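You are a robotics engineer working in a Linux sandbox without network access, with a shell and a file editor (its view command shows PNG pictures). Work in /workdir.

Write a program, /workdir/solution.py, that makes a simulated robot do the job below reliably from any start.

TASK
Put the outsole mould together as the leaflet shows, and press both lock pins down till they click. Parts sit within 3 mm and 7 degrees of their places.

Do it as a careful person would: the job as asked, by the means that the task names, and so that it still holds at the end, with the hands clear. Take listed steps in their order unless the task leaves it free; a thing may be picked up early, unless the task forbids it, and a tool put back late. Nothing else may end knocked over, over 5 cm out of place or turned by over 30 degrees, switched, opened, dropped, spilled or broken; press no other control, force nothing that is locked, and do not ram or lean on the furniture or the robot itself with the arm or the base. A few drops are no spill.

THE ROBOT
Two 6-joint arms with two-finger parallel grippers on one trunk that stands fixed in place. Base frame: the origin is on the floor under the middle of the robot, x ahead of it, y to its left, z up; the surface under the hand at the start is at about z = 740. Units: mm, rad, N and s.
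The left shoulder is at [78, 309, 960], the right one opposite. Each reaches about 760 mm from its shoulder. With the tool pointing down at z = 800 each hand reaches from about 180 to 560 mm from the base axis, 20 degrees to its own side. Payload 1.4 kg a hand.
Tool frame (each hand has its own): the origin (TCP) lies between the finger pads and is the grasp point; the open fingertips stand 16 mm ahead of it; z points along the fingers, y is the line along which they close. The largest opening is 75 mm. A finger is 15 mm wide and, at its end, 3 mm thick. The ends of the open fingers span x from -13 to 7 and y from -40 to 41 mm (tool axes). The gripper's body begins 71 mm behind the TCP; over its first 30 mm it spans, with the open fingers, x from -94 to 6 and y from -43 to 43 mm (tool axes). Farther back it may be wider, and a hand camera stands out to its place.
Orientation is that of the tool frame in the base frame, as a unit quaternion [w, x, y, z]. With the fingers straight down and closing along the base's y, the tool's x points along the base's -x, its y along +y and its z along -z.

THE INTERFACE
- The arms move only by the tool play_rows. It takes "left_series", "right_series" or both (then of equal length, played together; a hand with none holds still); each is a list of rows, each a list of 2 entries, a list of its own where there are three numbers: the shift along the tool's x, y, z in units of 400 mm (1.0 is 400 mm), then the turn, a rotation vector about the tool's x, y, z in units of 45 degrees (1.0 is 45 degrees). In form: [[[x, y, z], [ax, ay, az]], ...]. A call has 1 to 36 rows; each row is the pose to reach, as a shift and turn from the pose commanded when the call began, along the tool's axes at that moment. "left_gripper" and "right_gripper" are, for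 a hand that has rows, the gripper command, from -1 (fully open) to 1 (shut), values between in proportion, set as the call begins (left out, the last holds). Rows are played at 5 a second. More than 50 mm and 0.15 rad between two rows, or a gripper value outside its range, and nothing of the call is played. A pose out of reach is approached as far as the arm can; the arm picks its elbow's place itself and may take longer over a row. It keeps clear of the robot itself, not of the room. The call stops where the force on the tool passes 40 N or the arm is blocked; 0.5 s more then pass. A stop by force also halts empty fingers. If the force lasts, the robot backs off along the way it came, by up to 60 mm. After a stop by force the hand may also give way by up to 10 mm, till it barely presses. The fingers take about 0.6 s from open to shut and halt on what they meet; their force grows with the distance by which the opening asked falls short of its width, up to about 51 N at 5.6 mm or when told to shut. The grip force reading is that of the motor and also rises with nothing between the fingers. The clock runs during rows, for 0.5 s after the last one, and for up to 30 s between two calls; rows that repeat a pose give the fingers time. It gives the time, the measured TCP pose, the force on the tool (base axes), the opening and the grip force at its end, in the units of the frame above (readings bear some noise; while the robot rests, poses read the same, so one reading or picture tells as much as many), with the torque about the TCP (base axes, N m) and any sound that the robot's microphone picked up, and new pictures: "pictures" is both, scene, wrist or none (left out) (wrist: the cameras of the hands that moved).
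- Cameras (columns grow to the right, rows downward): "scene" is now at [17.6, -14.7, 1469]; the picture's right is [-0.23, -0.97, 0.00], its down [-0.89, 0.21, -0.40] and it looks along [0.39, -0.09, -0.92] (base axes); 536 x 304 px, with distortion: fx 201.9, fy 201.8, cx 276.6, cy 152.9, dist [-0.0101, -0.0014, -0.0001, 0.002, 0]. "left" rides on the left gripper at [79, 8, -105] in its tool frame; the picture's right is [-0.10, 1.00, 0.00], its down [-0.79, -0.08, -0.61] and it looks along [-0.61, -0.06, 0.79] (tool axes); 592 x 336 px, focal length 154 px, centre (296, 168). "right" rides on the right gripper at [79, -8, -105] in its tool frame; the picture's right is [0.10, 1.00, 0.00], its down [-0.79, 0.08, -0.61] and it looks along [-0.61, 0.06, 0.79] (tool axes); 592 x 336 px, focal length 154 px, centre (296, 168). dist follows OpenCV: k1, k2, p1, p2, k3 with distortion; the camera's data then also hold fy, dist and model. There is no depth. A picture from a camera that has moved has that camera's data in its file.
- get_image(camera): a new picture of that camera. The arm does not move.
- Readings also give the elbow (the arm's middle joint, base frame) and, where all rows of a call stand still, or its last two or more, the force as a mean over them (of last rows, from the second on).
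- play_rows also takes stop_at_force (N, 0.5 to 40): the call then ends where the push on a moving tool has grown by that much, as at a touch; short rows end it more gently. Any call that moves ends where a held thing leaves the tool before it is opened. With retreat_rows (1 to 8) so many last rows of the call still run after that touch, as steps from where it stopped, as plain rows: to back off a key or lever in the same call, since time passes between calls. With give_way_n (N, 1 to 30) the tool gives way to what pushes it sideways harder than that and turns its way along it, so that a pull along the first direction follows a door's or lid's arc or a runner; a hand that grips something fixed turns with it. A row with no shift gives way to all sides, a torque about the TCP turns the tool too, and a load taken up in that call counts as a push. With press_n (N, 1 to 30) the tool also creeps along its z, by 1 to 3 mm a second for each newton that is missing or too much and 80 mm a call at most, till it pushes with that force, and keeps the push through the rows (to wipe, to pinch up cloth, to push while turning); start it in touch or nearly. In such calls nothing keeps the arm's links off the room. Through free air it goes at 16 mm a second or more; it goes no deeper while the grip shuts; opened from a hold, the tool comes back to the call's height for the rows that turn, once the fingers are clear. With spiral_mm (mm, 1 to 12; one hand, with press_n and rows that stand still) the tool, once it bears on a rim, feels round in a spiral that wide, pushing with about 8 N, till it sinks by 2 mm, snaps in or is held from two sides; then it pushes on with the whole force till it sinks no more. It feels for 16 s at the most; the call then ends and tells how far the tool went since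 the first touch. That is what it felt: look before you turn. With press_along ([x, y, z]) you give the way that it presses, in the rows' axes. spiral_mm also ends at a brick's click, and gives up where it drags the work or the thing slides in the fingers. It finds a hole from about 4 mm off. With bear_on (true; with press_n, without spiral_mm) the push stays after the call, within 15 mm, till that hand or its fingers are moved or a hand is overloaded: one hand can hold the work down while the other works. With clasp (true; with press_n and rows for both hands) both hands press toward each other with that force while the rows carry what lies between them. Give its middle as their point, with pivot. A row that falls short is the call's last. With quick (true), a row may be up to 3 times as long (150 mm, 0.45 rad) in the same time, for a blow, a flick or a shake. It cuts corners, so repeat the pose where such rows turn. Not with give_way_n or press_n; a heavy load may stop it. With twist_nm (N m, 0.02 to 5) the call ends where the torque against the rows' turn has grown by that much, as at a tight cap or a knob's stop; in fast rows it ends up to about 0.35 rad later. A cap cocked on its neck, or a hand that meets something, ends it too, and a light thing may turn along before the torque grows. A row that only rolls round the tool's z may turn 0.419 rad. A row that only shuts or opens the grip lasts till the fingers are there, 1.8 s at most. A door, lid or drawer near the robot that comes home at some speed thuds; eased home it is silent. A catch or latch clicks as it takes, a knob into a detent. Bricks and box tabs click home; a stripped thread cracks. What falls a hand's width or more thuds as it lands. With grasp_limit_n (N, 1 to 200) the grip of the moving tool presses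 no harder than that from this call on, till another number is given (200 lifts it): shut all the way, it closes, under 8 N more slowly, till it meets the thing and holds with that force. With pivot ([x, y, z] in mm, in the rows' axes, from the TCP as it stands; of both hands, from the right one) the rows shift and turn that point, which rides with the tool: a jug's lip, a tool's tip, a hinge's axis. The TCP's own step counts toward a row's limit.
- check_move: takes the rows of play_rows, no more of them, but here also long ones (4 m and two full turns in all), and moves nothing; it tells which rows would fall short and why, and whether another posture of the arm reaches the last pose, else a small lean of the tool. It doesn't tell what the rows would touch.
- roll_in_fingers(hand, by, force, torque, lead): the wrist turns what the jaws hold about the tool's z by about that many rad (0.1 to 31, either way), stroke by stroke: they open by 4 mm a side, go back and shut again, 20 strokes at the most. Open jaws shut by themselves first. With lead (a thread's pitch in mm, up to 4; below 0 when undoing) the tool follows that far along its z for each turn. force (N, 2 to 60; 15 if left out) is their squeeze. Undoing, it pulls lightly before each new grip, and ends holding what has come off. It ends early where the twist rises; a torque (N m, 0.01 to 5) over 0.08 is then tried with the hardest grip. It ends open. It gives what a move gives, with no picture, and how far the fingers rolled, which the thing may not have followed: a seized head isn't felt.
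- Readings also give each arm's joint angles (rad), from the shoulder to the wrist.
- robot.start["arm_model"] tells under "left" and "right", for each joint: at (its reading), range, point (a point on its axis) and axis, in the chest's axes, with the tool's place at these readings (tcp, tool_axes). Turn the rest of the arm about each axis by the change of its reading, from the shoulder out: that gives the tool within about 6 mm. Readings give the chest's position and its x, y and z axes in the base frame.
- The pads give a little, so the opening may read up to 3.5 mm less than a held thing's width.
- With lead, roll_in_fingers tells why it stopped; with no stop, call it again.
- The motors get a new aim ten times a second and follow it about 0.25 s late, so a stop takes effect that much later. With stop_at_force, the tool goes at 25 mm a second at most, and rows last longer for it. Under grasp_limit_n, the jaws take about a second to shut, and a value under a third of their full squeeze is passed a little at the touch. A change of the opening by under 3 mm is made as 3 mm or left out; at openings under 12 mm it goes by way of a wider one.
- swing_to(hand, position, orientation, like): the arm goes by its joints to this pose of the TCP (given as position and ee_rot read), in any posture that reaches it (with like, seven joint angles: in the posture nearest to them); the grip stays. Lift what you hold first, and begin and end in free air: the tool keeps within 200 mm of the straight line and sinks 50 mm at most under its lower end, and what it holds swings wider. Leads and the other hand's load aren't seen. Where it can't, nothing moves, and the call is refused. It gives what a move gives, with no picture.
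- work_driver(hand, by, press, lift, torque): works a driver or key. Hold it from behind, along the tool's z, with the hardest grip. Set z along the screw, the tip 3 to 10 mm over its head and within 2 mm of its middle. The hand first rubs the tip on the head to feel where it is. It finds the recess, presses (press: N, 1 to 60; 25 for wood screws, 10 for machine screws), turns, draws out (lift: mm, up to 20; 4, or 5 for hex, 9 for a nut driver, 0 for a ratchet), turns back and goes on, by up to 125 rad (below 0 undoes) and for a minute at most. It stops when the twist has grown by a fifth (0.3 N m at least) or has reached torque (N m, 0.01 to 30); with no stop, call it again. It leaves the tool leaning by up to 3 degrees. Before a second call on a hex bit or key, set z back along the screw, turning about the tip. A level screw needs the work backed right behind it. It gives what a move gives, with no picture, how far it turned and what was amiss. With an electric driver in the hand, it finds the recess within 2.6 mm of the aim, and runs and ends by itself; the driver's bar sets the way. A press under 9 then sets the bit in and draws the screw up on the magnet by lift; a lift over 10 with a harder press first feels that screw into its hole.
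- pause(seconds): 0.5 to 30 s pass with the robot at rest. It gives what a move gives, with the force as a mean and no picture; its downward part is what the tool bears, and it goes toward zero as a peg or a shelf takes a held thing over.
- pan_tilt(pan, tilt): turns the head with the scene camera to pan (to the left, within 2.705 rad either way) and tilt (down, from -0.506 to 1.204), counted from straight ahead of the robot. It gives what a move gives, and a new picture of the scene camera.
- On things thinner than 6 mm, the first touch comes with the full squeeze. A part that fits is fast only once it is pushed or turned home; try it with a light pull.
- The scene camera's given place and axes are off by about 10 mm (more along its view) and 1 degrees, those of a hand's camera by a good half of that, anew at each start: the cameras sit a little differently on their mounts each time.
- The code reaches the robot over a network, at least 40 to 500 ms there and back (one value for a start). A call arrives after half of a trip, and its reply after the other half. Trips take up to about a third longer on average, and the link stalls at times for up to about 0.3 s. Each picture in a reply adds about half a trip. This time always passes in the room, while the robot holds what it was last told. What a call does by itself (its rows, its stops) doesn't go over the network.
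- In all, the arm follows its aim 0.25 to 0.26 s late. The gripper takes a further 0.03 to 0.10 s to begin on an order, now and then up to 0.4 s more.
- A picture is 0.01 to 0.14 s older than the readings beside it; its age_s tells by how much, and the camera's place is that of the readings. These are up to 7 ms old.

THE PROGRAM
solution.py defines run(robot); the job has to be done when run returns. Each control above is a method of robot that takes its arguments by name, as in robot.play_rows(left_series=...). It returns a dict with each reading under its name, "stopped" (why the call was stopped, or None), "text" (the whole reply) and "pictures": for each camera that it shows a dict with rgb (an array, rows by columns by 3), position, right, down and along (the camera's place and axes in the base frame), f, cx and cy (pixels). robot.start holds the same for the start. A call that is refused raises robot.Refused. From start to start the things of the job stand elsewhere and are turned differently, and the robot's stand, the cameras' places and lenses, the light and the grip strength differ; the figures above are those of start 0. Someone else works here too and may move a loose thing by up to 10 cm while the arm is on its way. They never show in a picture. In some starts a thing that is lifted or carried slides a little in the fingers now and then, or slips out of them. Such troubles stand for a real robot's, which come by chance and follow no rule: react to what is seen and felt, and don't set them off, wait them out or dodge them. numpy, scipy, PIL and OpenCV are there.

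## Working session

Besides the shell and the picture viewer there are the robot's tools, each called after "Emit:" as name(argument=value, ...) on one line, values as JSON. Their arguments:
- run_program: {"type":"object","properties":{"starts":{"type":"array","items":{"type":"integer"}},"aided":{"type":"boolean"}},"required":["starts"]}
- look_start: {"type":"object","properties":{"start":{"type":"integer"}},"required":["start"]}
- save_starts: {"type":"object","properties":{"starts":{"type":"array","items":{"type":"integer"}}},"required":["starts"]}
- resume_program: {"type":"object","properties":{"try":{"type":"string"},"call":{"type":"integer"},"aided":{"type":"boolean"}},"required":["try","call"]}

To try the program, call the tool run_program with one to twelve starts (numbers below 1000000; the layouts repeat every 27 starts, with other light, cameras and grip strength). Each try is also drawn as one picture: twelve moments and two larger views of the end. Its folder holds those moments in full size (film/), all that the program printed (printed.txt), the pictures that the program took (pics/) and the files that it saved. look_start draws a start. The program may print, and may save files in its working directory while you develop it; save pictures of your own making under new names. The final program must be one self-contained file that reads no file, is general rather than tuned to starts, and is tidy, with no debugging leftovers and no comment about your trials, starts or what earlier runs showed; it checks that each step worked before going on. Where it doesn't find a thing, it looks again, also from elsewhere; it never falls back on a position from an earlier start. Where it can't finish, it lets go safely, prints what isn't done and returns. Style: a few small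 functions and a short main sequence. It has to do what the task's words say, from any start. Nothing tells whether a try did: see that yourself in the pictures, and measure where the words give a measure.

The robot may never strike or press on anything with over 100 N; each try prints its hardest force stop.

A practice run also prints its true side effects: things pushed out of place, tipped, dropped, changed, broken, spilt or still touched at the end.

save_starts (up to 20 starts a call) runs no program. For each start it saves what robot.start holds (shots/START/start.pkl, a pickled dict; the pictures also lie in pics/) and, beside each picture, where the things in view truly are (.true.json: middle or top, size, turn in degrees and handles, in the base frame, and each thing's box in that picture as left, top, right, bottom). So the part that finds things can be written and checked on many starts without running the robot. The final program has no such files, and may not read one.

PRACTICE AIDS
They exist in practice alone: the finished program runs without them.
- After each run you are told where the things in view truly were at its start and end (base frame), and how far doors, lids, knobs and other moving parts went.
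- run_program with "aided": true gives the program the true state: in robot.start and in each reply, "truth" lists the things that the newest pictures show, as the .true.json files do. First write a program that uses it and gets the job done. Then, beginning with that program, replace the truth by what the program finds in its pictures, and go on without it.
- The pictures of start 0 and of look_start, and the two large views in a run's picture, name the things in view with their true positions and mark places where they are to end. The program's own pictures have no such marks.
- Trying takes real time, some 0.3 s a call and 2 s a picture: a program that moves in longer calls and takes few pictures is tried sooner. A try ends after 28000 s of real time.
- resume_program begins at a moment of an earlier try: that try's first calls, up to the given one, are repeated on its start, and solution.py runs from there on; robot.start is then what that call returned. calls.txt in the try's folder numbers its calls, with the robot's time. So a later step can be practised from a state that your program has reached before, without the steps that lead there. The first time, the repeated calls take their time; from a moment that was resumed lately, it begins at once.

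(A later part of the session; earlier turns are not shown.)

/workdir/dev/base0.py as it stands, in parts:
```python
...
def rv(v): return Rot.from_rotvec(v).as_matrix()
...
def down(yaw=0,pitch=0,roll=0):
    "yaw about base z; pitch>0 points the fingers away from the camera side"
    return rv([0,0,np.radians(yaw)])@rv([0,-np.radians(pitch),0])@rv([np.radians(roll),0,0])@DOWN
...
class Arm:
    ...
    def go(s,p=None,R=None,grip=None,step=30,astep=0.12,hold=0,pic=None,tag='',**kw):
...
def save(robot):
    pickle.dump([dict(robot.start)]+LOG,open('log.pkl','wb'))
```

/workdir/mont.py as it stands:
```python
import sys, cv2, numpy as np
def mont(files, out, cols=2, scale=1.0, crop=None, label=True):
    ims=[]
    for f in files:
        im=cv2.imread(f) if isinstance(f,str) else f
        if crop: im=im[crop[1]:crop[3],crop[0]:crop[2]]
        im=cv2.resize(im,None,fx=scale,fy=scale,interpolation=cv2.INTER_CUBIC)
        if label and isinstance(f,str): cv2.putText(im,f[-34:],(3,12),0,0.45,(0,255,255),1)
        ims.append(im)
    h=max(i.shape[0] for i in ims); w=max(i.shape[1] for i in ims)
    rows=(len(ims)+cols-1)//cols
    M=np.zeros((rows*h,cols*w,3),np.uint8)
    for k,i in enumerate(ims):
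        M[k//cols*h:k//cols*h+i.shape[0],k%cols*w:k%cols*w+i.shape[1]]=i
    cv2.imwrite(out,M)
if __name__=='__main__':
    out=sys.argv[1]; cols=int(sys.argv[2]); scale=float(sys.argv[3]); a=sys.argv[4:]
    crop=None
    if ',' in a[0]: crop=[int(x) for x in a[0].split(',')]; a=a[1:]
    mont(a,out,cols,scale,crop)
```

Emit:
run_program(starts=[7], aided=true)

```text
start 7: the program ran to its end; ended at 15 s after 6 calls; force stops 0; side effects: none; picture: runs/003_start7/film.png
truly, at the start (base frame, mm): heel tread plate middle [669.0, -284.0, 752.0], turned 30.0 degrees; arch tread plate middle [520.0, -224.0, 747.0], turned 39.0 degrees; ball tread plate middle [259.0, -228.0, 747.0], turned 128.0 degrees; toe tread plate middle [436.0, -351.0, 747.0], turned 121.0 degrees; size stamp middle [424.0, -213.0, 750.0], turned 156.0 degrees; heel filler middle [331.0, -248.0, 745.0], turned 0.0 degrees; mould frame middle [290.0, 19.0, 751.0], turned 66.0 degrees; mould lid middle [375.0, 240.0, 755.0], turned 2.0 degrees; guide pin middle [517.0, 335.0, 782.0], turned -90.0 degrees; air vent middle [303.0, 335.0, 776.0], turned -90.0 degrees; guide pin middle [477.0, 335.0, 782.0], turned -90.0 degrees; air vent middle [269.0, 335.0, 776.0], turned -90.0 degrees; pouring bush middle [343.0, 335.0, 779.0], turned -90.0 degrees; lock pin middle [406.0, 454.0, 750.0], turned -96.0 degrees; lock pin middle [553.0, 418.0, 750.0], turned -57.0 degrees; mould leaflet middle [654.0, 56.0, 873.0], turned -86.0 degrees
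truly, at the end (base frame, mm): heel tread plate middle [669.0, -284.0, 752.0], turned 30.0 degrees; arch tread plate middle [520.0, -224.0, 747.0], turned 39.0 degrees; ball tread plate middle [259.0, -228.0, 747.0], turned 128.0 degrees; toe tread plate middle [436.0, -351.0, 747.0], turned 121.0 degrees; size stamp middle [424.0, -213.0, 750.0], turned 156.0 degrees; heel filler middle [331.0, -248.0, 745.0], turned 0.0 degrees; mould frame middle [290.0, 19.0, 751.0], turned 66.0 degrees; mould lid middle [375.0, 240.0, 755.0], turned 2.0 degrees; guide pin middle [517.0, 335.0, 782.0], turned -90.0 degrees; air vent middle [303.0, 335.0, 776.0], turned -90.0 degrees; guide pin middle [477.0, 335.0, 782.0], turned -90.0 degrees; air vent middle [269.0, 335.0, 776.0], turned -90.0 degrees; pouring bush middle [343.0, 335.0, 779.0], turned -90.0 degrees; lock pin middle [406.0, 454.0, 750.0], turned -96.0 degrees; lock pin middle [553.0, 418.0, 750.0], turned -57.0 degrees; mould leaflet middle [654.0, 56.0, 873.0], turned -86.0 degrees
'foot_top_z': [767.0, 786.0]}, {'name': 'pouring bush', 'centre': [343.0, 335.0, 779.0], 'size': [24.0, 24.0, 26.0], 'yaw': -90.0, 'tilt': 0, 'foot_top_z': [767.0, 792.0]}, {'name': 'lock pin', 'centre': [406.0, 454.0, 750.0], 'size': [20.0, 20.0, 60.0], 'yaw': -96.0, 'tilt': 90, 'foot_top_z': [737.0, 763.0]}, {'name': 'lock pin', 'centre': [553.0, 418.0, 750.0], 'size': [20.0, 20.0, 60.0], 'yaw': -57.0, 'tilt': 90, 'foot_top_z': [738.0, 762.0]}, {'name': 'yellow sandal', 'centre': [327.0, 595.0, 760.0], 'size': [122.0, 48.0, 39.0], 'yaw': -5.0, 'tilt': 0, 'foot_top_z': [740.0, 779.0]}]
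 right t 11.8 cmd [400. -50. 950.] err [-4.4 -5.4 -0.3] rot [ 0.1  0.8 -0.1] F [-3.1, -3.9, -1.5] w 74.9 None
 right t 13.4 cmd [480.   0. 900.] err [0.9 1.7 7.2] rot [ 1.1 -0.1  0.1] F [1.2, 1.2, 2.9] w 74.9 None
t: 13.4
left_position: [248.2, 478.3, 982.8]
left_ee_rot: [0.002, -0.176, 0.984, 0.004]
left_wrist_force: [-2.2, -2.5, -0.8]
left_torque: [0.04, -0.03, 0.01]
left_width: 74.9
left_grasp_force: 0.1
left_joint angles: [-0.698, 0.099, 0.0, 1.709, 1.326, 1.574, -0.344]
left_elbow: [95.1, 330.0, 1223.1]
right_position: [480.9, 1.7, 907.2]
right_ee_rot: [0.573, -0.067, 0.815, 0.058]
right_wrist_force: [1.2, 1.2, 2.9]
right_torque: [-0.02, 0.08, 0.09]
right_width: 74.9
right_grasp_force: 0.1
right_joint angles: [0.773, 0.449, 0.0, 2.072, -0.543, 2.122, 0.241]
right_elbow: [156.0, -205.9, 1198.0]
right joints allow a turn about the tool's z of: [1.745, -2.269]
chest position: [0.1, 0.0, 960.0]
chest axes: [[1.0, 0.0, 0.0], [0.0, 1.0, 0.0], [0.0, 0.0, 1.0]]
head pan, tilt: [0.002, 0.901]
 right t 14.9 cmd [540.  50. 900.] err [-2.   3.1  4.8] rot [ 0.7 -0.3  0. ] F [-5.6, -5.1, 1.2] w 74.9 None
t: 14.9
left_position: [248.2, 478.4, 982.8]
left_ee_rot: [0.002, -0.176, 0.984, 0.004]
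left_wrist_force: [-1.9, -2.5, -1.7]
left_torque: [0.02, -0.06, 0.04]
left_width: 74.9
left_grasp_force: 0.1
left_joint angles: [-0.698, 0.099, 0.0, 1.709, 1.326, 1.574, -0.344]
left_elbow: [95.1, 330.0, 1223.1]
right_position: [538.0, 53.1, 904.8]
right_ee_rot: [0.574, -0.068, 0.814, 0.055]
right_wrist_force: [-5.6, -5.1, 1.2]
right_torque: [0.08, -0.07, -0.06]
right_width: 74.9
right_grasp_force: 0.1
right_joint angles: [0.77, 0.691, 0.0, 1.672, -0.389, 2.122, 0.234]
right_elbow: [195.1, -169.0, 1163.0]
right joints allow a turn about the tool's z of: [1.745, -2.269]
chest position: [0.1, 0.0, 960.0]
chest axes: [[1.0, 0.0, 0.0], [0.0, 1.0, 0.0], [0.0, 0.0, 1.0]]
head pan, tilt: [0.002, 0.901]
```

```bash
cd /workdir; ls -R runs/003_start7; cat runs/003_start7/calls.txt; grep -v "^\[{" runs/003_start7/printed.txt | head -30
```

```text
runs/003_start7:
calls.txt
film
film.png
log.pkl
pics
printed.txt
solution.py

runs/003_start7/film:
00_0s.png
01_0s.png
02_6s.png
03_6s.png
04_8s.png
05_8s.png
06_13s.png
07_13s.png
08_15s.png
09_15s.png
10_15s.png
11_15s.png

runs/003_start7/pics:
000_left.json
000_left.png
000_right.json
000_right.png
000_scene.json
000_scene.png
004_scene.json
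004_scene.png
005_right.json
005_right.png
006_right.json
006_right.png
006_scene.json
006_scene.png
007_right.json
007_right.png
007_scene.json
007_scene.png
1 3.2 s play_rows
2 6.5 s play_rows
3 7.8 s pan_tilt
4 11.8 s play_rows
5 13.4 s play_rows
6 14.9 s play_rows
 left t 3.2 cmd [250. 480. 980.] err [-2.2 -2.5  2.5] rot [ 0.4 -0.1  0.2] F [-3.5, -3.5, -2.6] w 74.9 None
 right t 6.5 cmd [ 250. -480.  980.] err [-3.   1.1 -2.5] rot [-0.3  0.1 -0. ] F [-3.9, 3.1, -2.7] w 74.9 None
t: 7.8
left_position: [247.9, 477.9, 982.7]
left_ee_rot: [0.002, -0.176, 0.984, 0.003]
left_wrist_force: [-2.1, -2.6, -1.6]
left_torque: [0.03, 0.01, 0.05]
left_width: 74.9
left_grasp_force: 0.1
left_joint angles: [-0.698, 0.098, 0.0, 1.71, 1.326, 1.574, -0.344]
left_elbow: [95.1, 330.0, 1223.1]
right_position: [247.0, -479.2, 977.5]
right_ee_rot: [0.0, 0.174, 0.985, -0.003]
right_wrist_force: [-1.5, 3.3, -2.5]
right_torque: [-0.07, -0.01, -0.06]
right_width: 74.9
right_grasp_force: 0.0
right_joint angles: [-0.702, 0.101, 0.0, 1.728, 1.309, 1.576, -0.353]
right_elbow: [96.0, -330.0, 1222.8]
chest position: [0.1, 0.0, 960.0]
chest axes: [[1.0, 0.0, 0.0], [0.0, 1.0, 0.0], [0.0, 0.0, 1.0]]
head pan, tilt: [0.002, 0.901]
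 right t 11.8 cmd [400. -50. 950.] err [-4.4 -5.4 -0.3] rot [ 0.1  0.8 -0.1] F [-3.1, -3.9, -1.5] w 74.9 None
 right t 13.4 cmd [480.   0. 900.] err [0.9 1.7 7.2] rot [ 1.1 -0.1  0.1] F [1.2, 1.2, 2.9] w 74.9 None
t: 13.4
left_position: [248.2, 478.3, 982.8]
left_ee_rot: [0.002, -0.176, 0.984, 0.004]
left_wrist_force: [-2.2, -2.5, -0.8]
left_torque: [0.04, -0.03, 0.01]
left_width: 74.9
```

View /workdir/runs/003_start7/film.png

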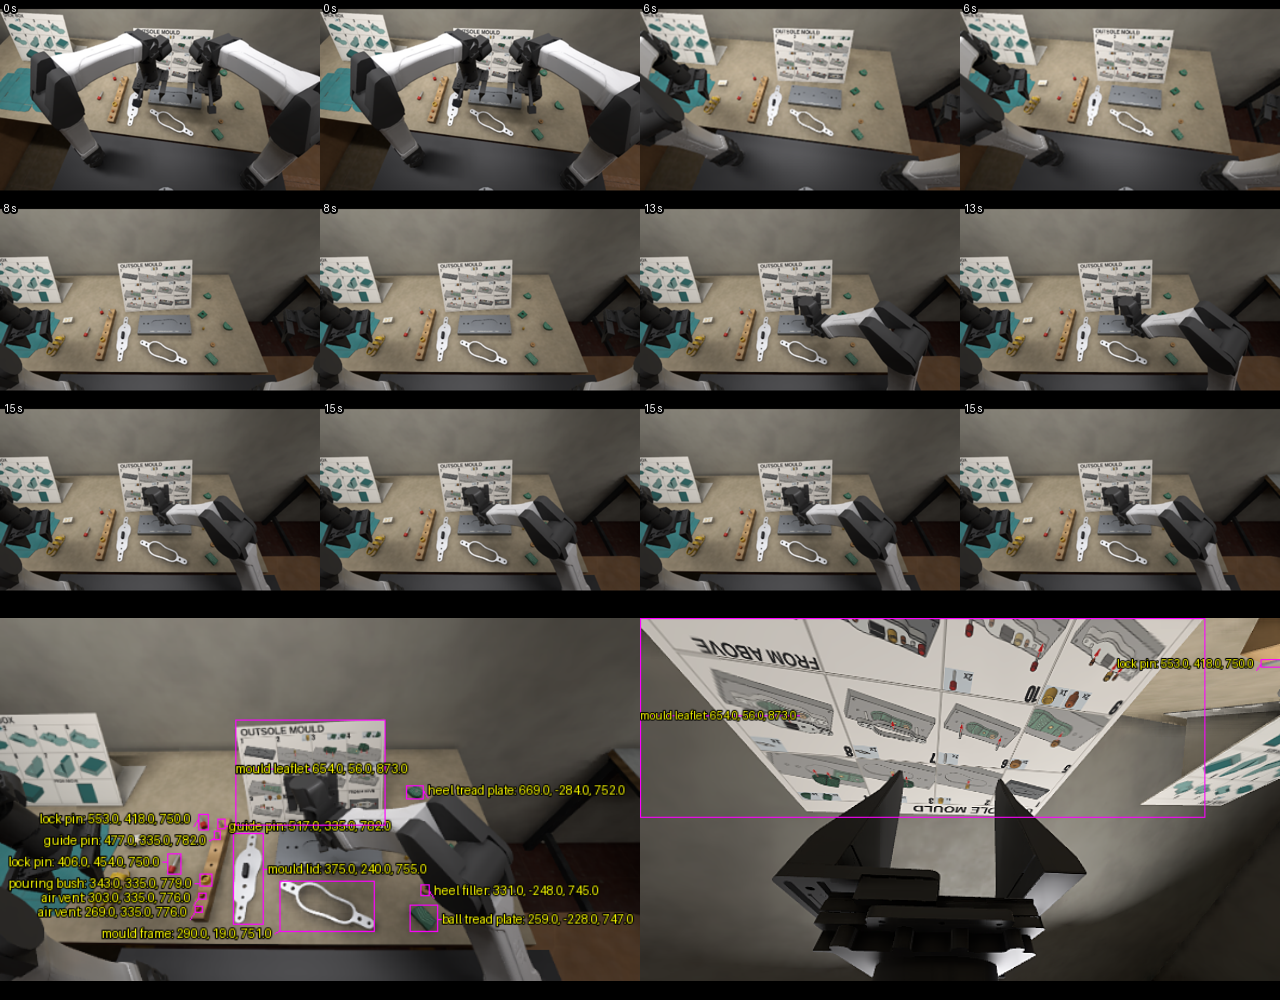

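```bash
cd /workdir; python3 - <<'E'
import pickle,numpy as np
L=pickle.load(open('runs/003_start7/log.pkl','rb'))
for o in L[-3:]:
    print([t for t in o.get('truth',[]) if 'leaf' in t['name']])
print(L[-1].keys())
E
python3 mont.py v/a.png 1 2 runs/003_start7/pics/00{6,7}_right.png
```

```text
[]
[{'name': 'mould leaflet', 'centre': [654.0, 56.0, 873.0], 'size': [420.0, 193.0, 265.0], 'yaw': -86.0, 'tilt': 0, 'foot_top_z': [740.0, 1005.0]}]
[{'name': 'mould leaflet', 'centre': [654.0, 56.0, 873.0], 'size': [420.0, 193.0, 265.0], 'yaw': -86.0, 'tilt': 0, 'foot_top_z': [740.0, 1005.0]}]
dict_keys(['stopped', 'text', 't', 'left_position', 'left_ee_rot', 'left_wrist_force', 'left_torque', 'left_width', 'left_grasp_force', 'left_joint angles', 'left_elbow', 'right_position', 'right_ee_rot', 'right_wrist_force', 'right_torque', 'right_width', 'right_grasp_force', 'right_joint angles', 'right_elbow', "right joints allow a turn about the tool's z of", 'chest position', 'chest axes', 'head pan, tilt', 'truth', 'pictures', 'tag', 'hand', 'cmd'])
```

View /workdir/v/a.png

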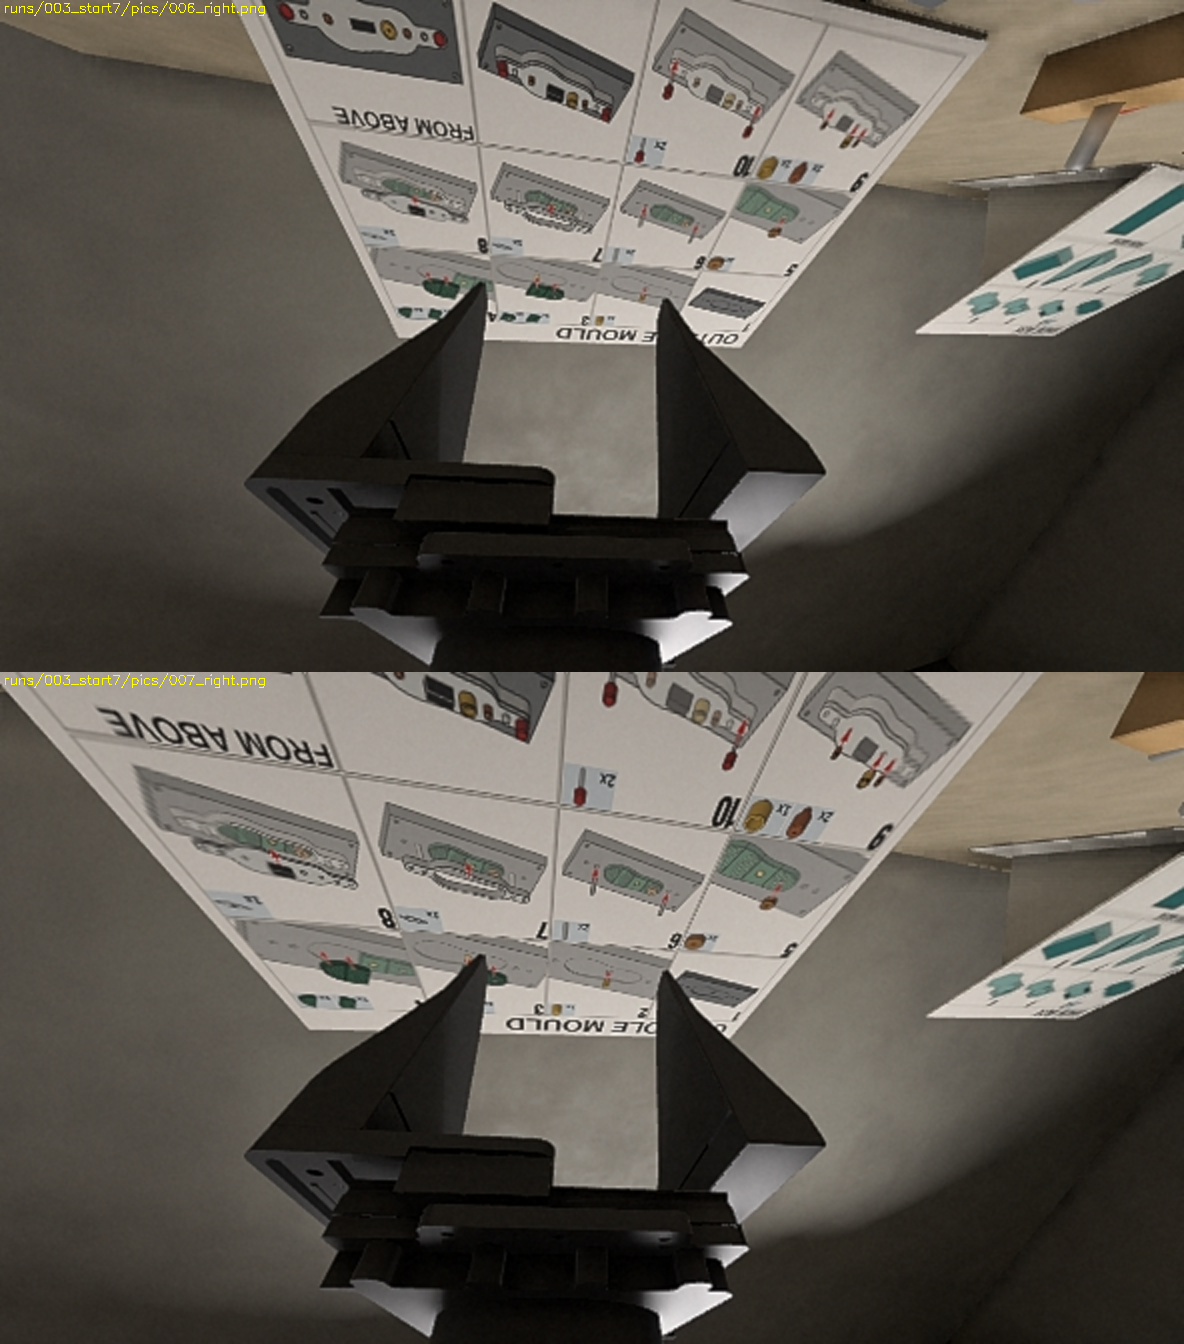

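```bash
cd /workdir; cat dev/base0.py > solution.py; cat >> solution.py <<'E'
def run(robot):
    L=Arm(robot,'left'); R=Arm(robot,'right')
    L.go([250,480,980],down(20))
    Z=rv([0,0,np.radians(4)]); a=np.radians(27)
    O=np.array([654,56,740.])+Z@[-96,0,0]; U=Z@[0,-1,0]; V=Z@[np.sin(a),0,np.cos(a)]; N=Z@[np.cos(a),0,-np.sin(a)]
    R.go([400,-100,950],down(4,70))
    for row,(s,pitch) in enumerate([(228,80),(140,80),(50,64)]):
        for c in ([3,2,1,0] if row!=1 else [0,1,2,3]):
            P=O+U*(c-1.5)*103+V*s
            Rt=down(4,pitch); d=Rt@np.array([-0.17,0,1]); 
            cam=np.array([79,-8,-105.])
            tip=max((Rt@(np.array([x,0,16])-cam))@N for x in (-13,7))
            k=(tip+22)/(d@N); C=P-d*k
            R.go(C-Rt@cam,Rt,pic='wrist',hold=2,tag=f'p{row}{c}')
    R.go([400,-100,950],down(4,70))
    save(robot)
E
```

```text
(no output)
```

Emit:
run_program(starts=[7])

```text
start 7: the program ran to its end; ended at 33 s after 15 calls; force stops 0; side effects: none; picture: runs/004_start7/film.png
truly, at the start (base frame, mm): heel tread plate middle [669.0, -284.0, 752.0], turned 30.0 degrees; arch tread plate middle [520.0, -224.0, 747.0], turned 39.0 degrees; ball tread plate middle [259.0, -228.0, 747.0], turned 128.0 degrees; toe tread plate middle [436.0, -351.0, 747.0], turned 121.0 degrees; size stamp middle [424.0, -213.0, 750.0], turned 156.0 degrees; heel filler middle [331.0, -248.0, 745.0], turned 0.0 degrees; mould frame middle [290.0, 19.0, 751.0], turned 66.0 degrees; mould lid middle [375.0, 240.0, 755.0], turned 2.0 degrees; guide pin middle [517.0, 335.0, 782.0], turned -90.0 degrees; air vent middle [303.0, 335.0, 776.0], turned -90.0 degrees; guide pin middle [477.0, 335.0, 782.0], turned -90.0 degrees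; air vent middle [269.0, 335.0, 776.0], turned -90.0 degrees; pouring bush middle [343.0, 335.0, 779.0], turned -90.0 degrees; lock pin middle [406.0, 454.0, 750.0], turned -96.0 degrees; lock pin middle [553.0, 418.0, 750.0], turned -57.0 degrees; mould leaflet middle [654.0, 56.0, 873.0], turned -86.0 degrees
truly, at the end (base frame, mm): heel tread plate middle [669.0, -284.0, 752.0], turned 30.0 degrees; arch tread plate middle [520.0, -224.0, 747.0], turned 39.0 degrees; ball tread plate middle [259.0, -228.0, 747.0], turned 128.0 degrees; toe tread plate middle [436.0, -351.0, 747.0], turned 121.0 degrees; size stamp middle [424.0, -213.0, 750.0], turned 156.0 degrees; heel filler middle [331.0, -248.0, 745.0], turned 0.0 degrees; mould frame middle [290.0, 19.0, 751.0], turned 66.0 degrees; mould lid middle [375.0, 240.0, 755.0], turned 2.0 degrees; guide pin middle [517.0, 335.0, 782.0], turned -90.0 degrees; air vent middle [303.0, 335.0, 776.0], turned -90.0 degrees; guide pin middle [477.0, 335.0, 782.0], turned -90.0 degrees; air vent middle [269.0, 335.0, 776.0], turned -90.0 degrees; pouring bush middle [343.0, 335.0, 779.0], turned -90.0 degrees; lock pin middle [406.0, 454.0, 750.0], turned -96.0 degrees; lock pin middle [553.0, 418.0, 750.0], turned -57.0 degrees; yellow sandal middle [327.0, 595.0, 760.0], turned -5.0 degrees
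 left t 3.2 cmd [250. 480. 980.] err [-2.1 -2.7  3.1] rot [ 0.4 -0.1 -0.1] F [-3.6, -3.4, -2.6] w 74.9 None
 right t 6.1 cmd [ 400. -100.  950.] err [2.4 2.2 4.9] rot [ 1.  -0.2  0.2] F [-0.1, -0.4, 1.9] w 74.9 None
p03 right t 9.0 cmd [ 658.3  -90.6 1003.5] err [-6.4  0.7  3.5] rot [ 0.3 -0.2 -0. ] F [-7.1, -2.0, 0.6] w 74.9 None
p02 right t 11.0 cmd [ 651.2   12.2 1003.5] err [-1.7 -1.2  4.1] rot [ 0.1 -0.5  0.3] F [-4.9, -4.1, -0.9] w 74.9 None
p01 right t 13.0 cmd [ 644.   114.9 1003.5] err [ 0.   1.2 10.5] rot [ 0.6 -0.8  0.3] F [0.1, -0.6, 1.4] w 74.9 None
p00 right t 14.0 cmd [ 636.8  217.7 1003.5] err [  7.3 -99.7   4.8] rot [ 0.1 -0.4  0.1] F [-3.0, -3.9, 1.4] w 74.9 None
p10 right t 15.8 cmd [596.9 214.9 925.1] err [   8.5 -100.8  -14.6] rot [-1.1  0.9  0.3] F [3.8, 3.3, -1.8] w 74.9 None
p11 right t 17.8 cmd [604.1 112.2 925.1] err [  7.1 -95.9  -6.1] rot [-0.5  0.8 -0.4] F [5.2, 3.8, -0.9] w 74.9 None
p12 right t 19.8 cmd [611.3   9.4 925.1] err [  4.4 -97.8  -7.5] rot [-0.2  1.  -0.4] F [3.7, 2.4, -1.3] w 74.9 None
p13 right t 21.8 cmd [618.5 -93.3 925.1] err [  6.6 -99.4  -5.7] rot [-0.   1.  -0.4] F [3.5, 1.2, -1.4] w 74.9 None
p23 right t 23.5 cmd [581.7 -95.9 850.1] err [ 11.7 -98.5  14.3] rot [ 0.2 -1.8 -0.3] F [0.0, -0.2, 1.6] w 74.9 None
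p22 right t 25.5 cmd [574.6   6.8 850.1] err [  5.5 -98.8   5.3] rot [ 0.4 -0.7  0.4] F [-3.9, -2.7, 0.8] w 74.9 None
p21 right t 27.5 cmd [567.4 109.6 850.1] err [  6.  -99.3   5.6] rot [ 0.5 -0.6  0.4] F [-4.1, -3.7, 0.9] w 74.9 None
p20 right t 29.5 cmd [560.2 212.3 850.1] err [  10.1 -101.8    8.5] rot [ 0.5 -0.5  0.4] F [-5.4, -6.9, 1.1] w 74.9 None
 right t 32.9 cmd [ 400. -100.  950.] err [ 10.4 -96.9   2.7] rot [ 0.2 -0.6  0.1] F [2.9, 3.1, -0.5] w 74.9 None
```

```bash
cd /workdir; cat runs/004_start7/calls.txt | head -8; cat > rect.py <<'E'
import pickle,numpy as np,cv2
from scipy.spatial.transform import Rotation as Rot
def proj(pic,P):
    d=np.asarray(P,float)-pic['position']
    z=d@pic['along']; x=d@pic['right']/z; y=d@pic['down']/z
    if 'dist' in pic:
        k1,k2,p1,p2,k3=pic['dist']; r=x*x+y*y; k=1+k1*r+k2*r*r+k3*r**3
        x,y=x*k+2*p1*x*y+p2*(r+2*x*x), y*k+p1*(r+2*y*y)+2*p2*x*y
    return np.stack([pic['cx']+pic['f']*x,pic['cy']+pic.get('fy',pic['f'])*y],-1)
def rect(pic,O,U,V,w,h,res):
    u,v=np.meshgrid((np.arange(int(w*res))+.5)/res-w/2,(np.arange(int(h*res))+.5)/res-h/2)
    P=np.array(O)+u[...,None]*np.array(U)+v[...,None]*np.array(V)
    q=(proj(pic,P)-0.5).astype(np.float32)
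    return cv2.remap(pic['rgb'][...,::-1].copy(),q[...,0],q[...,1],cv2.INTER_LANCZOS4)
E
python3 - <<'E'
from rect import *
from mont import mont
L=pickle.load(open('runs/004_start7/log.pkl','rb'))
print([o['text'][:300] for o in L if o.get('tag')=='p00'])
rv=lambda v:Rot.from_rotvec(v).as_matrix()
Z=rv([0,0,np.radians(4)]); a=np.radians(27)
O=np.array([654,56,740.])+Z@[-96,0,0]; U=Z@[0,-1,0]; V=Z@[np.sin(a),0,np.cos(a)]; N=Z@[np.cos(a),0,-np.sin(a)]
ims={}
for o in L:
    if o.get('tag','').startswith('p'):
        p=o['pictures']['right']; d=p['along']-p['down']*0.6
        P=p['position']+d*((O-p['position'])@N)/(d@N)
        ims[o['tag']]=rect(p,P,U,-V,150,110,5.3)
mont([ims[k] for k in ['p00','p01','p02','p03']],'v/a.png',2)
mont([ims[k] for k in ['p10','p11','p12','p13']],'v/b.png',2)
mont([ims[k] for k in ['p20','p21','p22','p23']],'v/c.png',2)
E
```

```text
1 3.2 s play_rows
2 6.1 s play_rows
3 9.0 s play_rows
4 11.0 s play_rows
5 13.0 s play_rows
6 14.0 s play_rows
7 15.8 s play_rows
8 17.8 s play_rows
['t: 14.0\nleft_position: [248.3, 478.2, 983.4]\nleft_ee_rot: [0.003, -0.174, 0.985, 0.004]\nleft_wrist_force: [-2.6, -2.9, -1.5]\nleft_torque: [0.04, -0.02, -0.01]\nleft_width: 74.9\nleft_grasp_force: 0.1\nleft_joint angles: [-0.696, 0.098, 0.0, 1.707, 1.328, 1.576, -0.347]\nleft_elbow: [95.0, 328.9, 1222.8]']
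```

View /workdir/v/a.png

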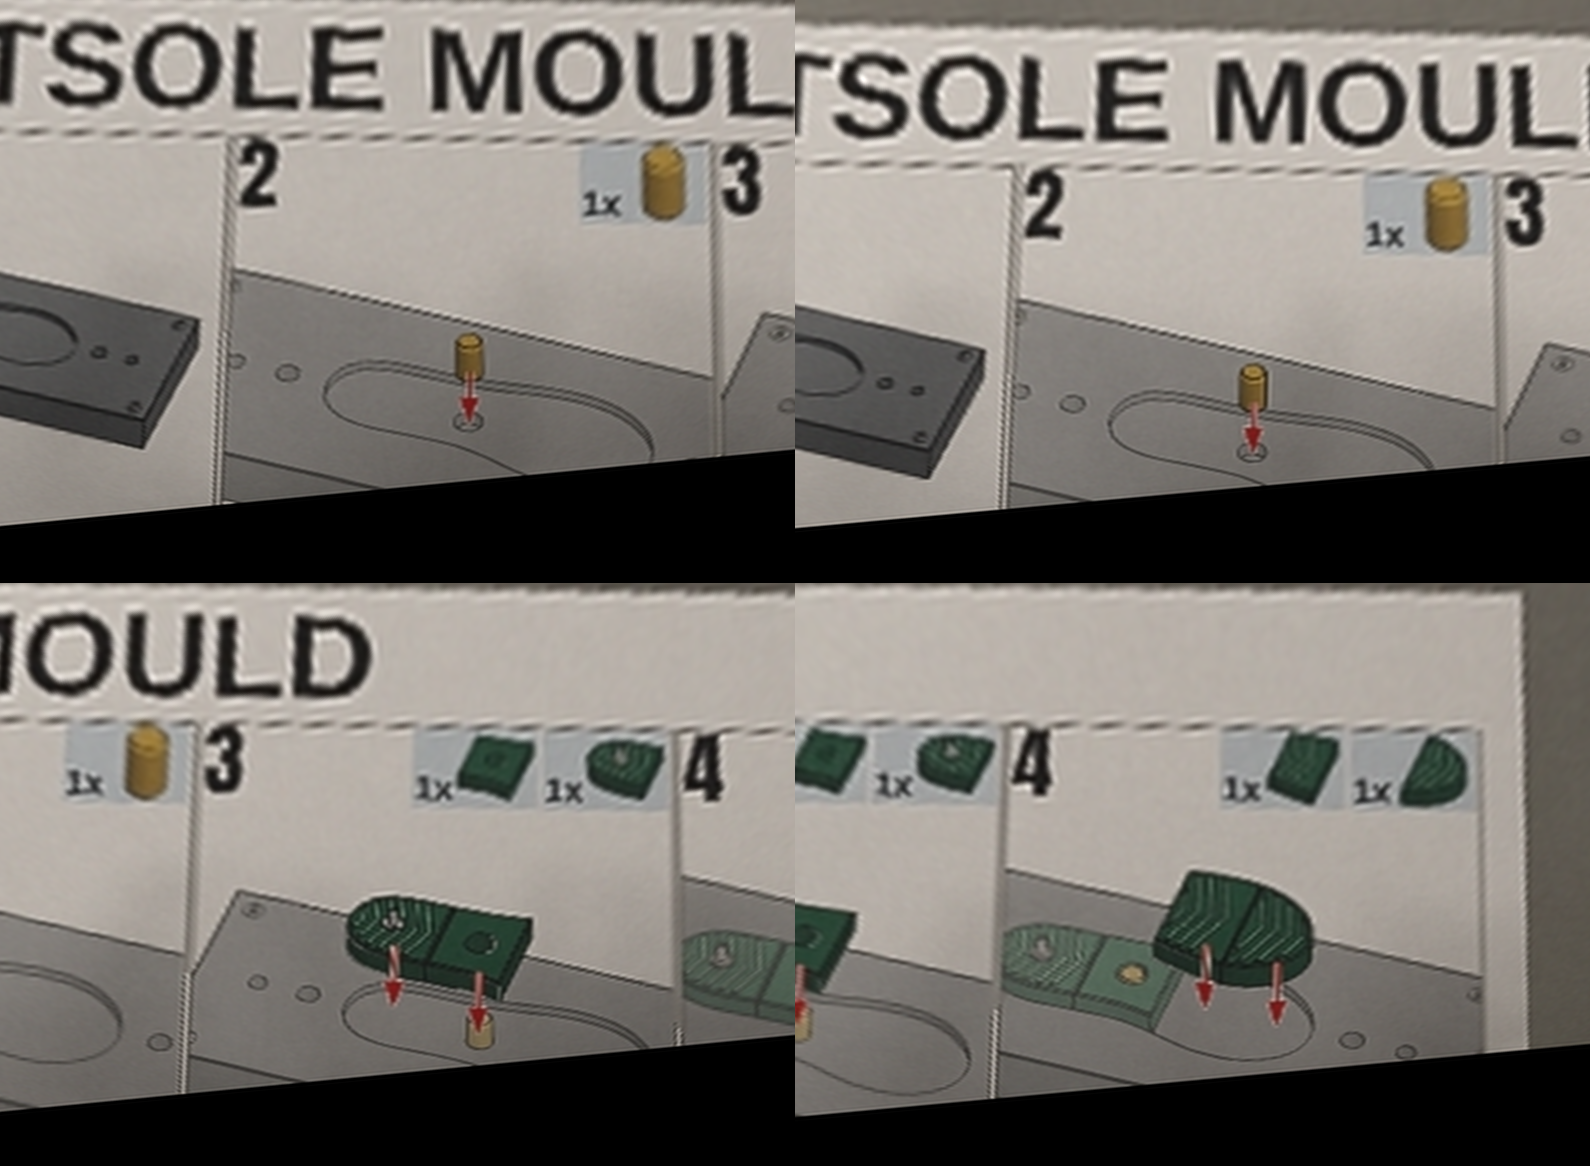

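View /workdir/v/b.png

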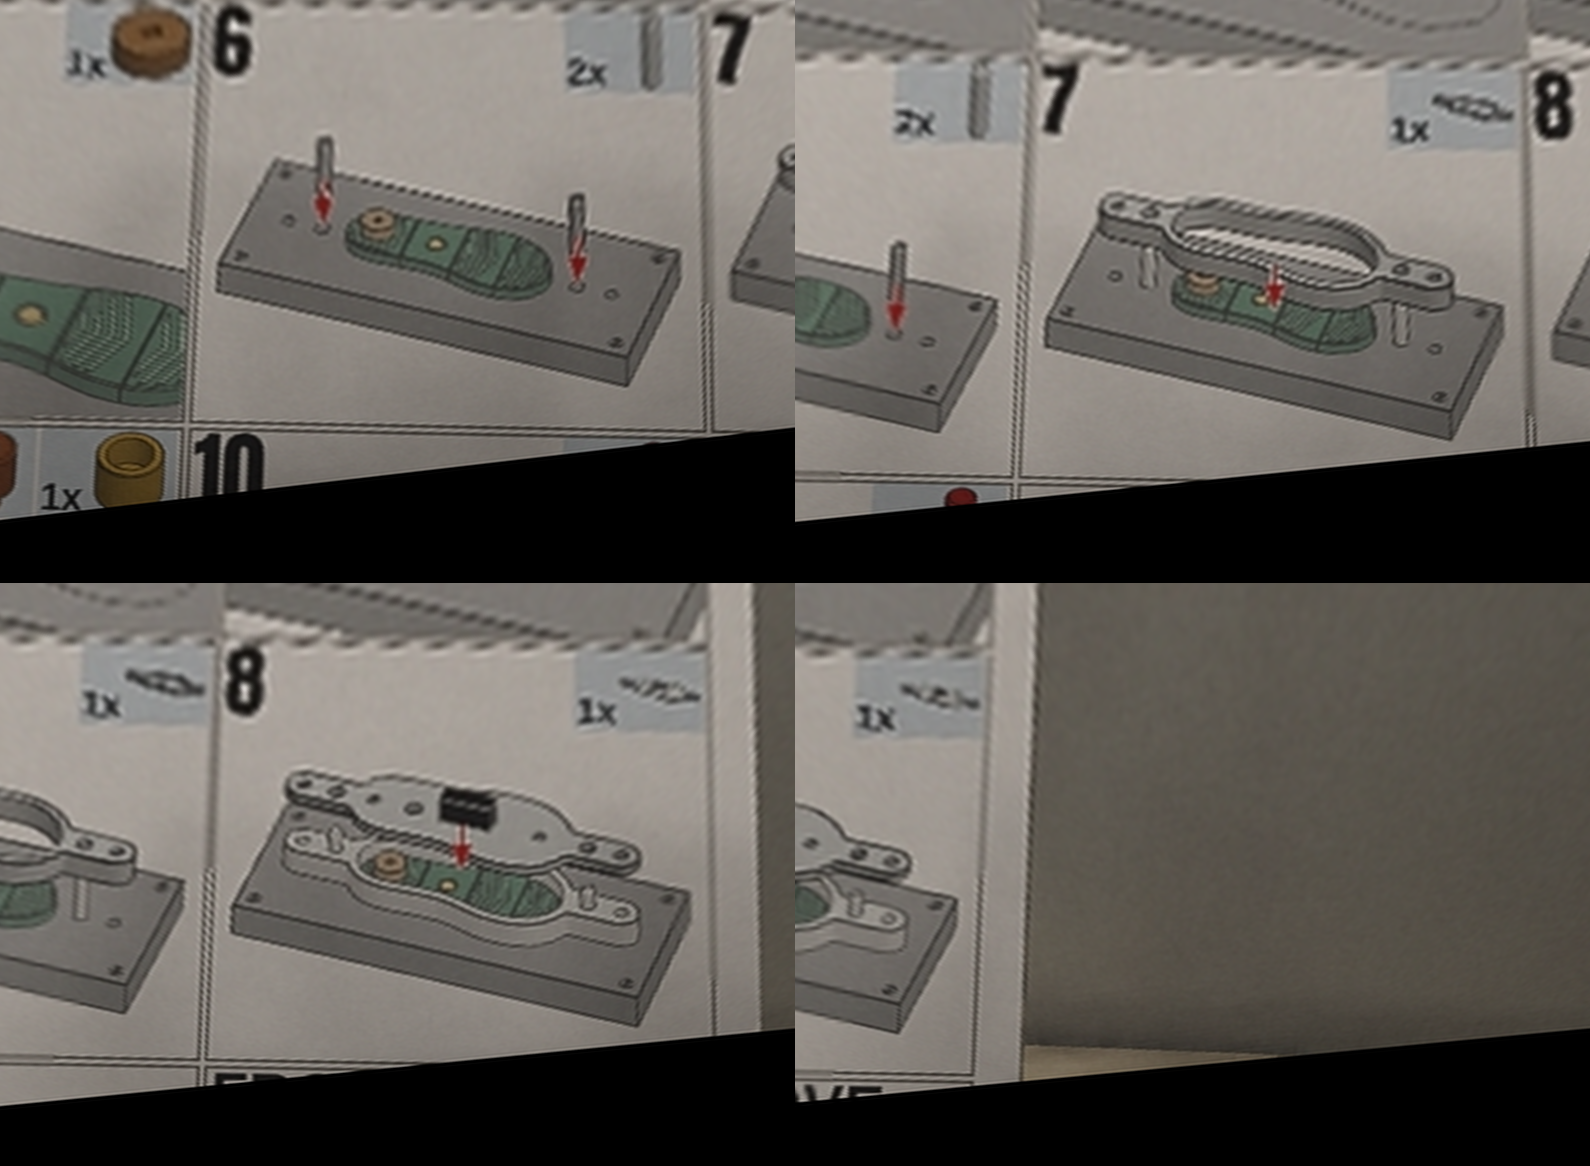

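View /workdir/v/c.png

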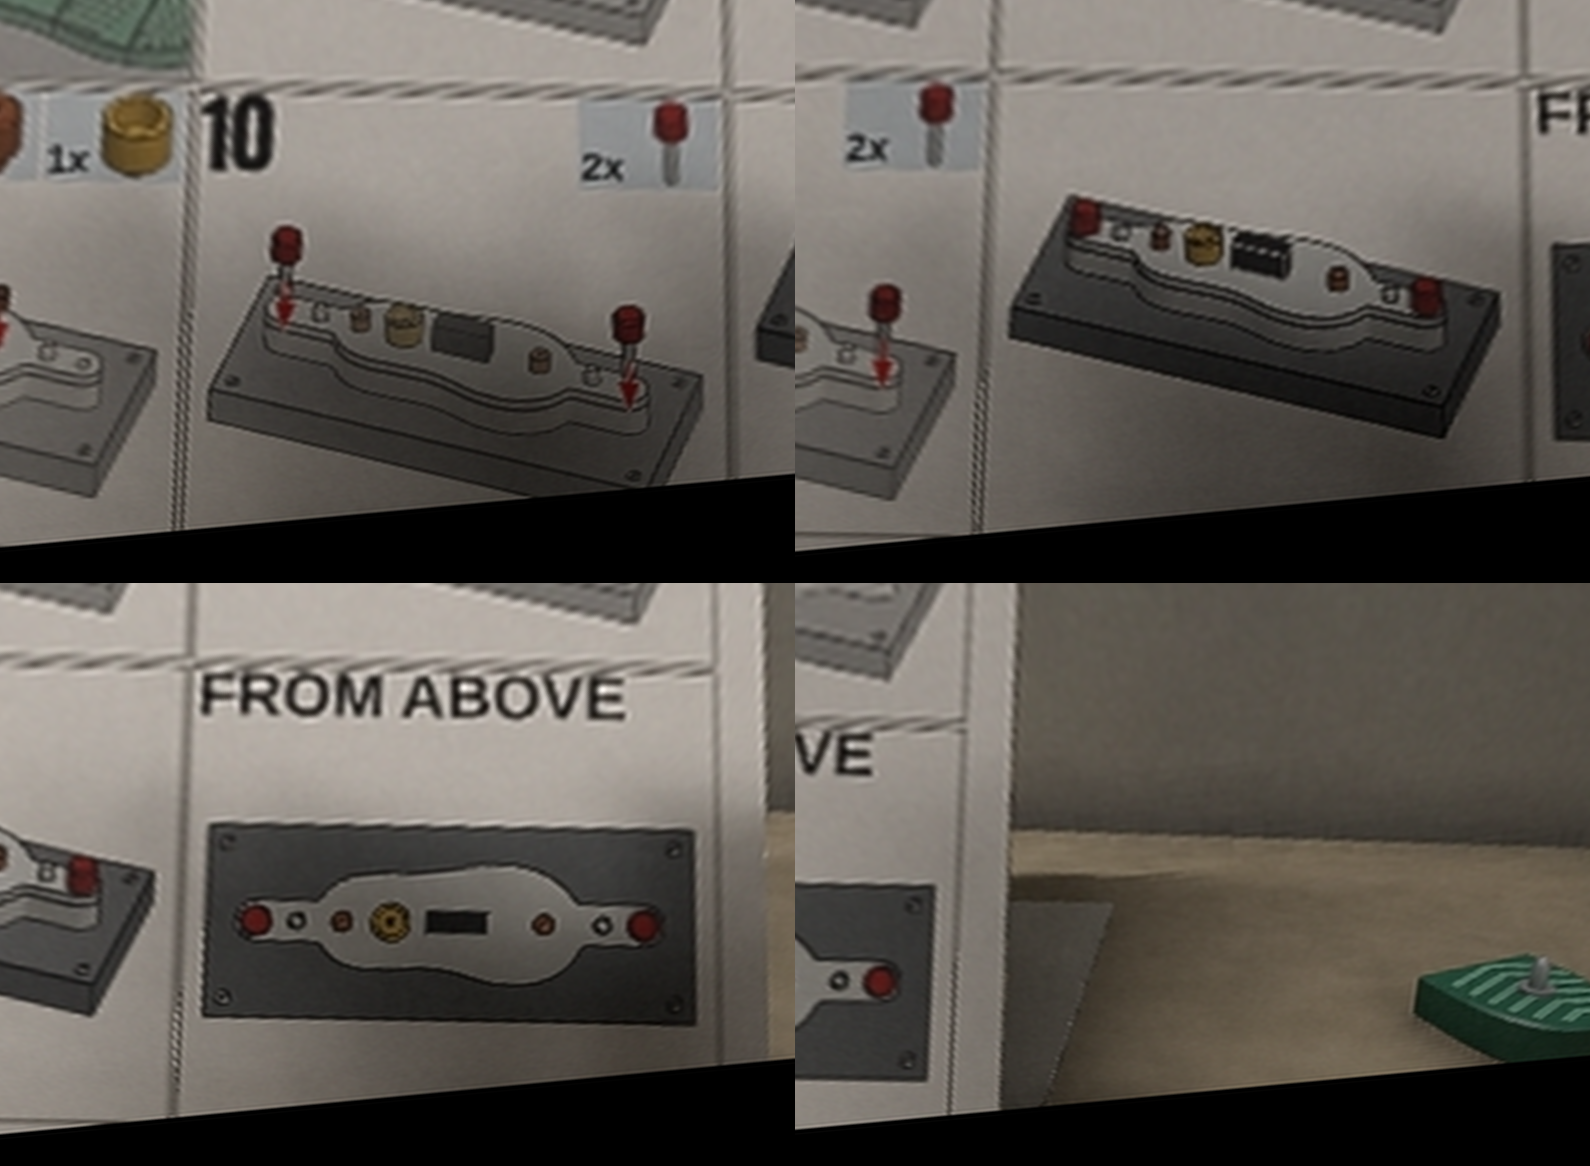

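Emit:
save_starts(starts=[27,28,29,30,34,54])

```text
shots/27: start.pkl, pics/000_scene.true.json, pics/000_right.true.json, pics/000_left.true.json
shots/28: start.pkl, pics/000_scene.true.json, pics/000_right.true.json, pics/000_left.true.json
shots/29: start.pkl, pics/000_scene.true.json, pics/000_right.true.json, pics/000_left.true.json
shots/30: start.pkl, pics/000_scene.true.json, pics/000_right.true.json, pics/000_left.true.json
shots/34: start.pkl, pics/000_scene.true.json, pics/000_right.true.json, pics/000_left.true.json
shots/54: start.pkl, pics/000_scene.true.json, pics/000_right.true.json, pics/000_left.true.json
```

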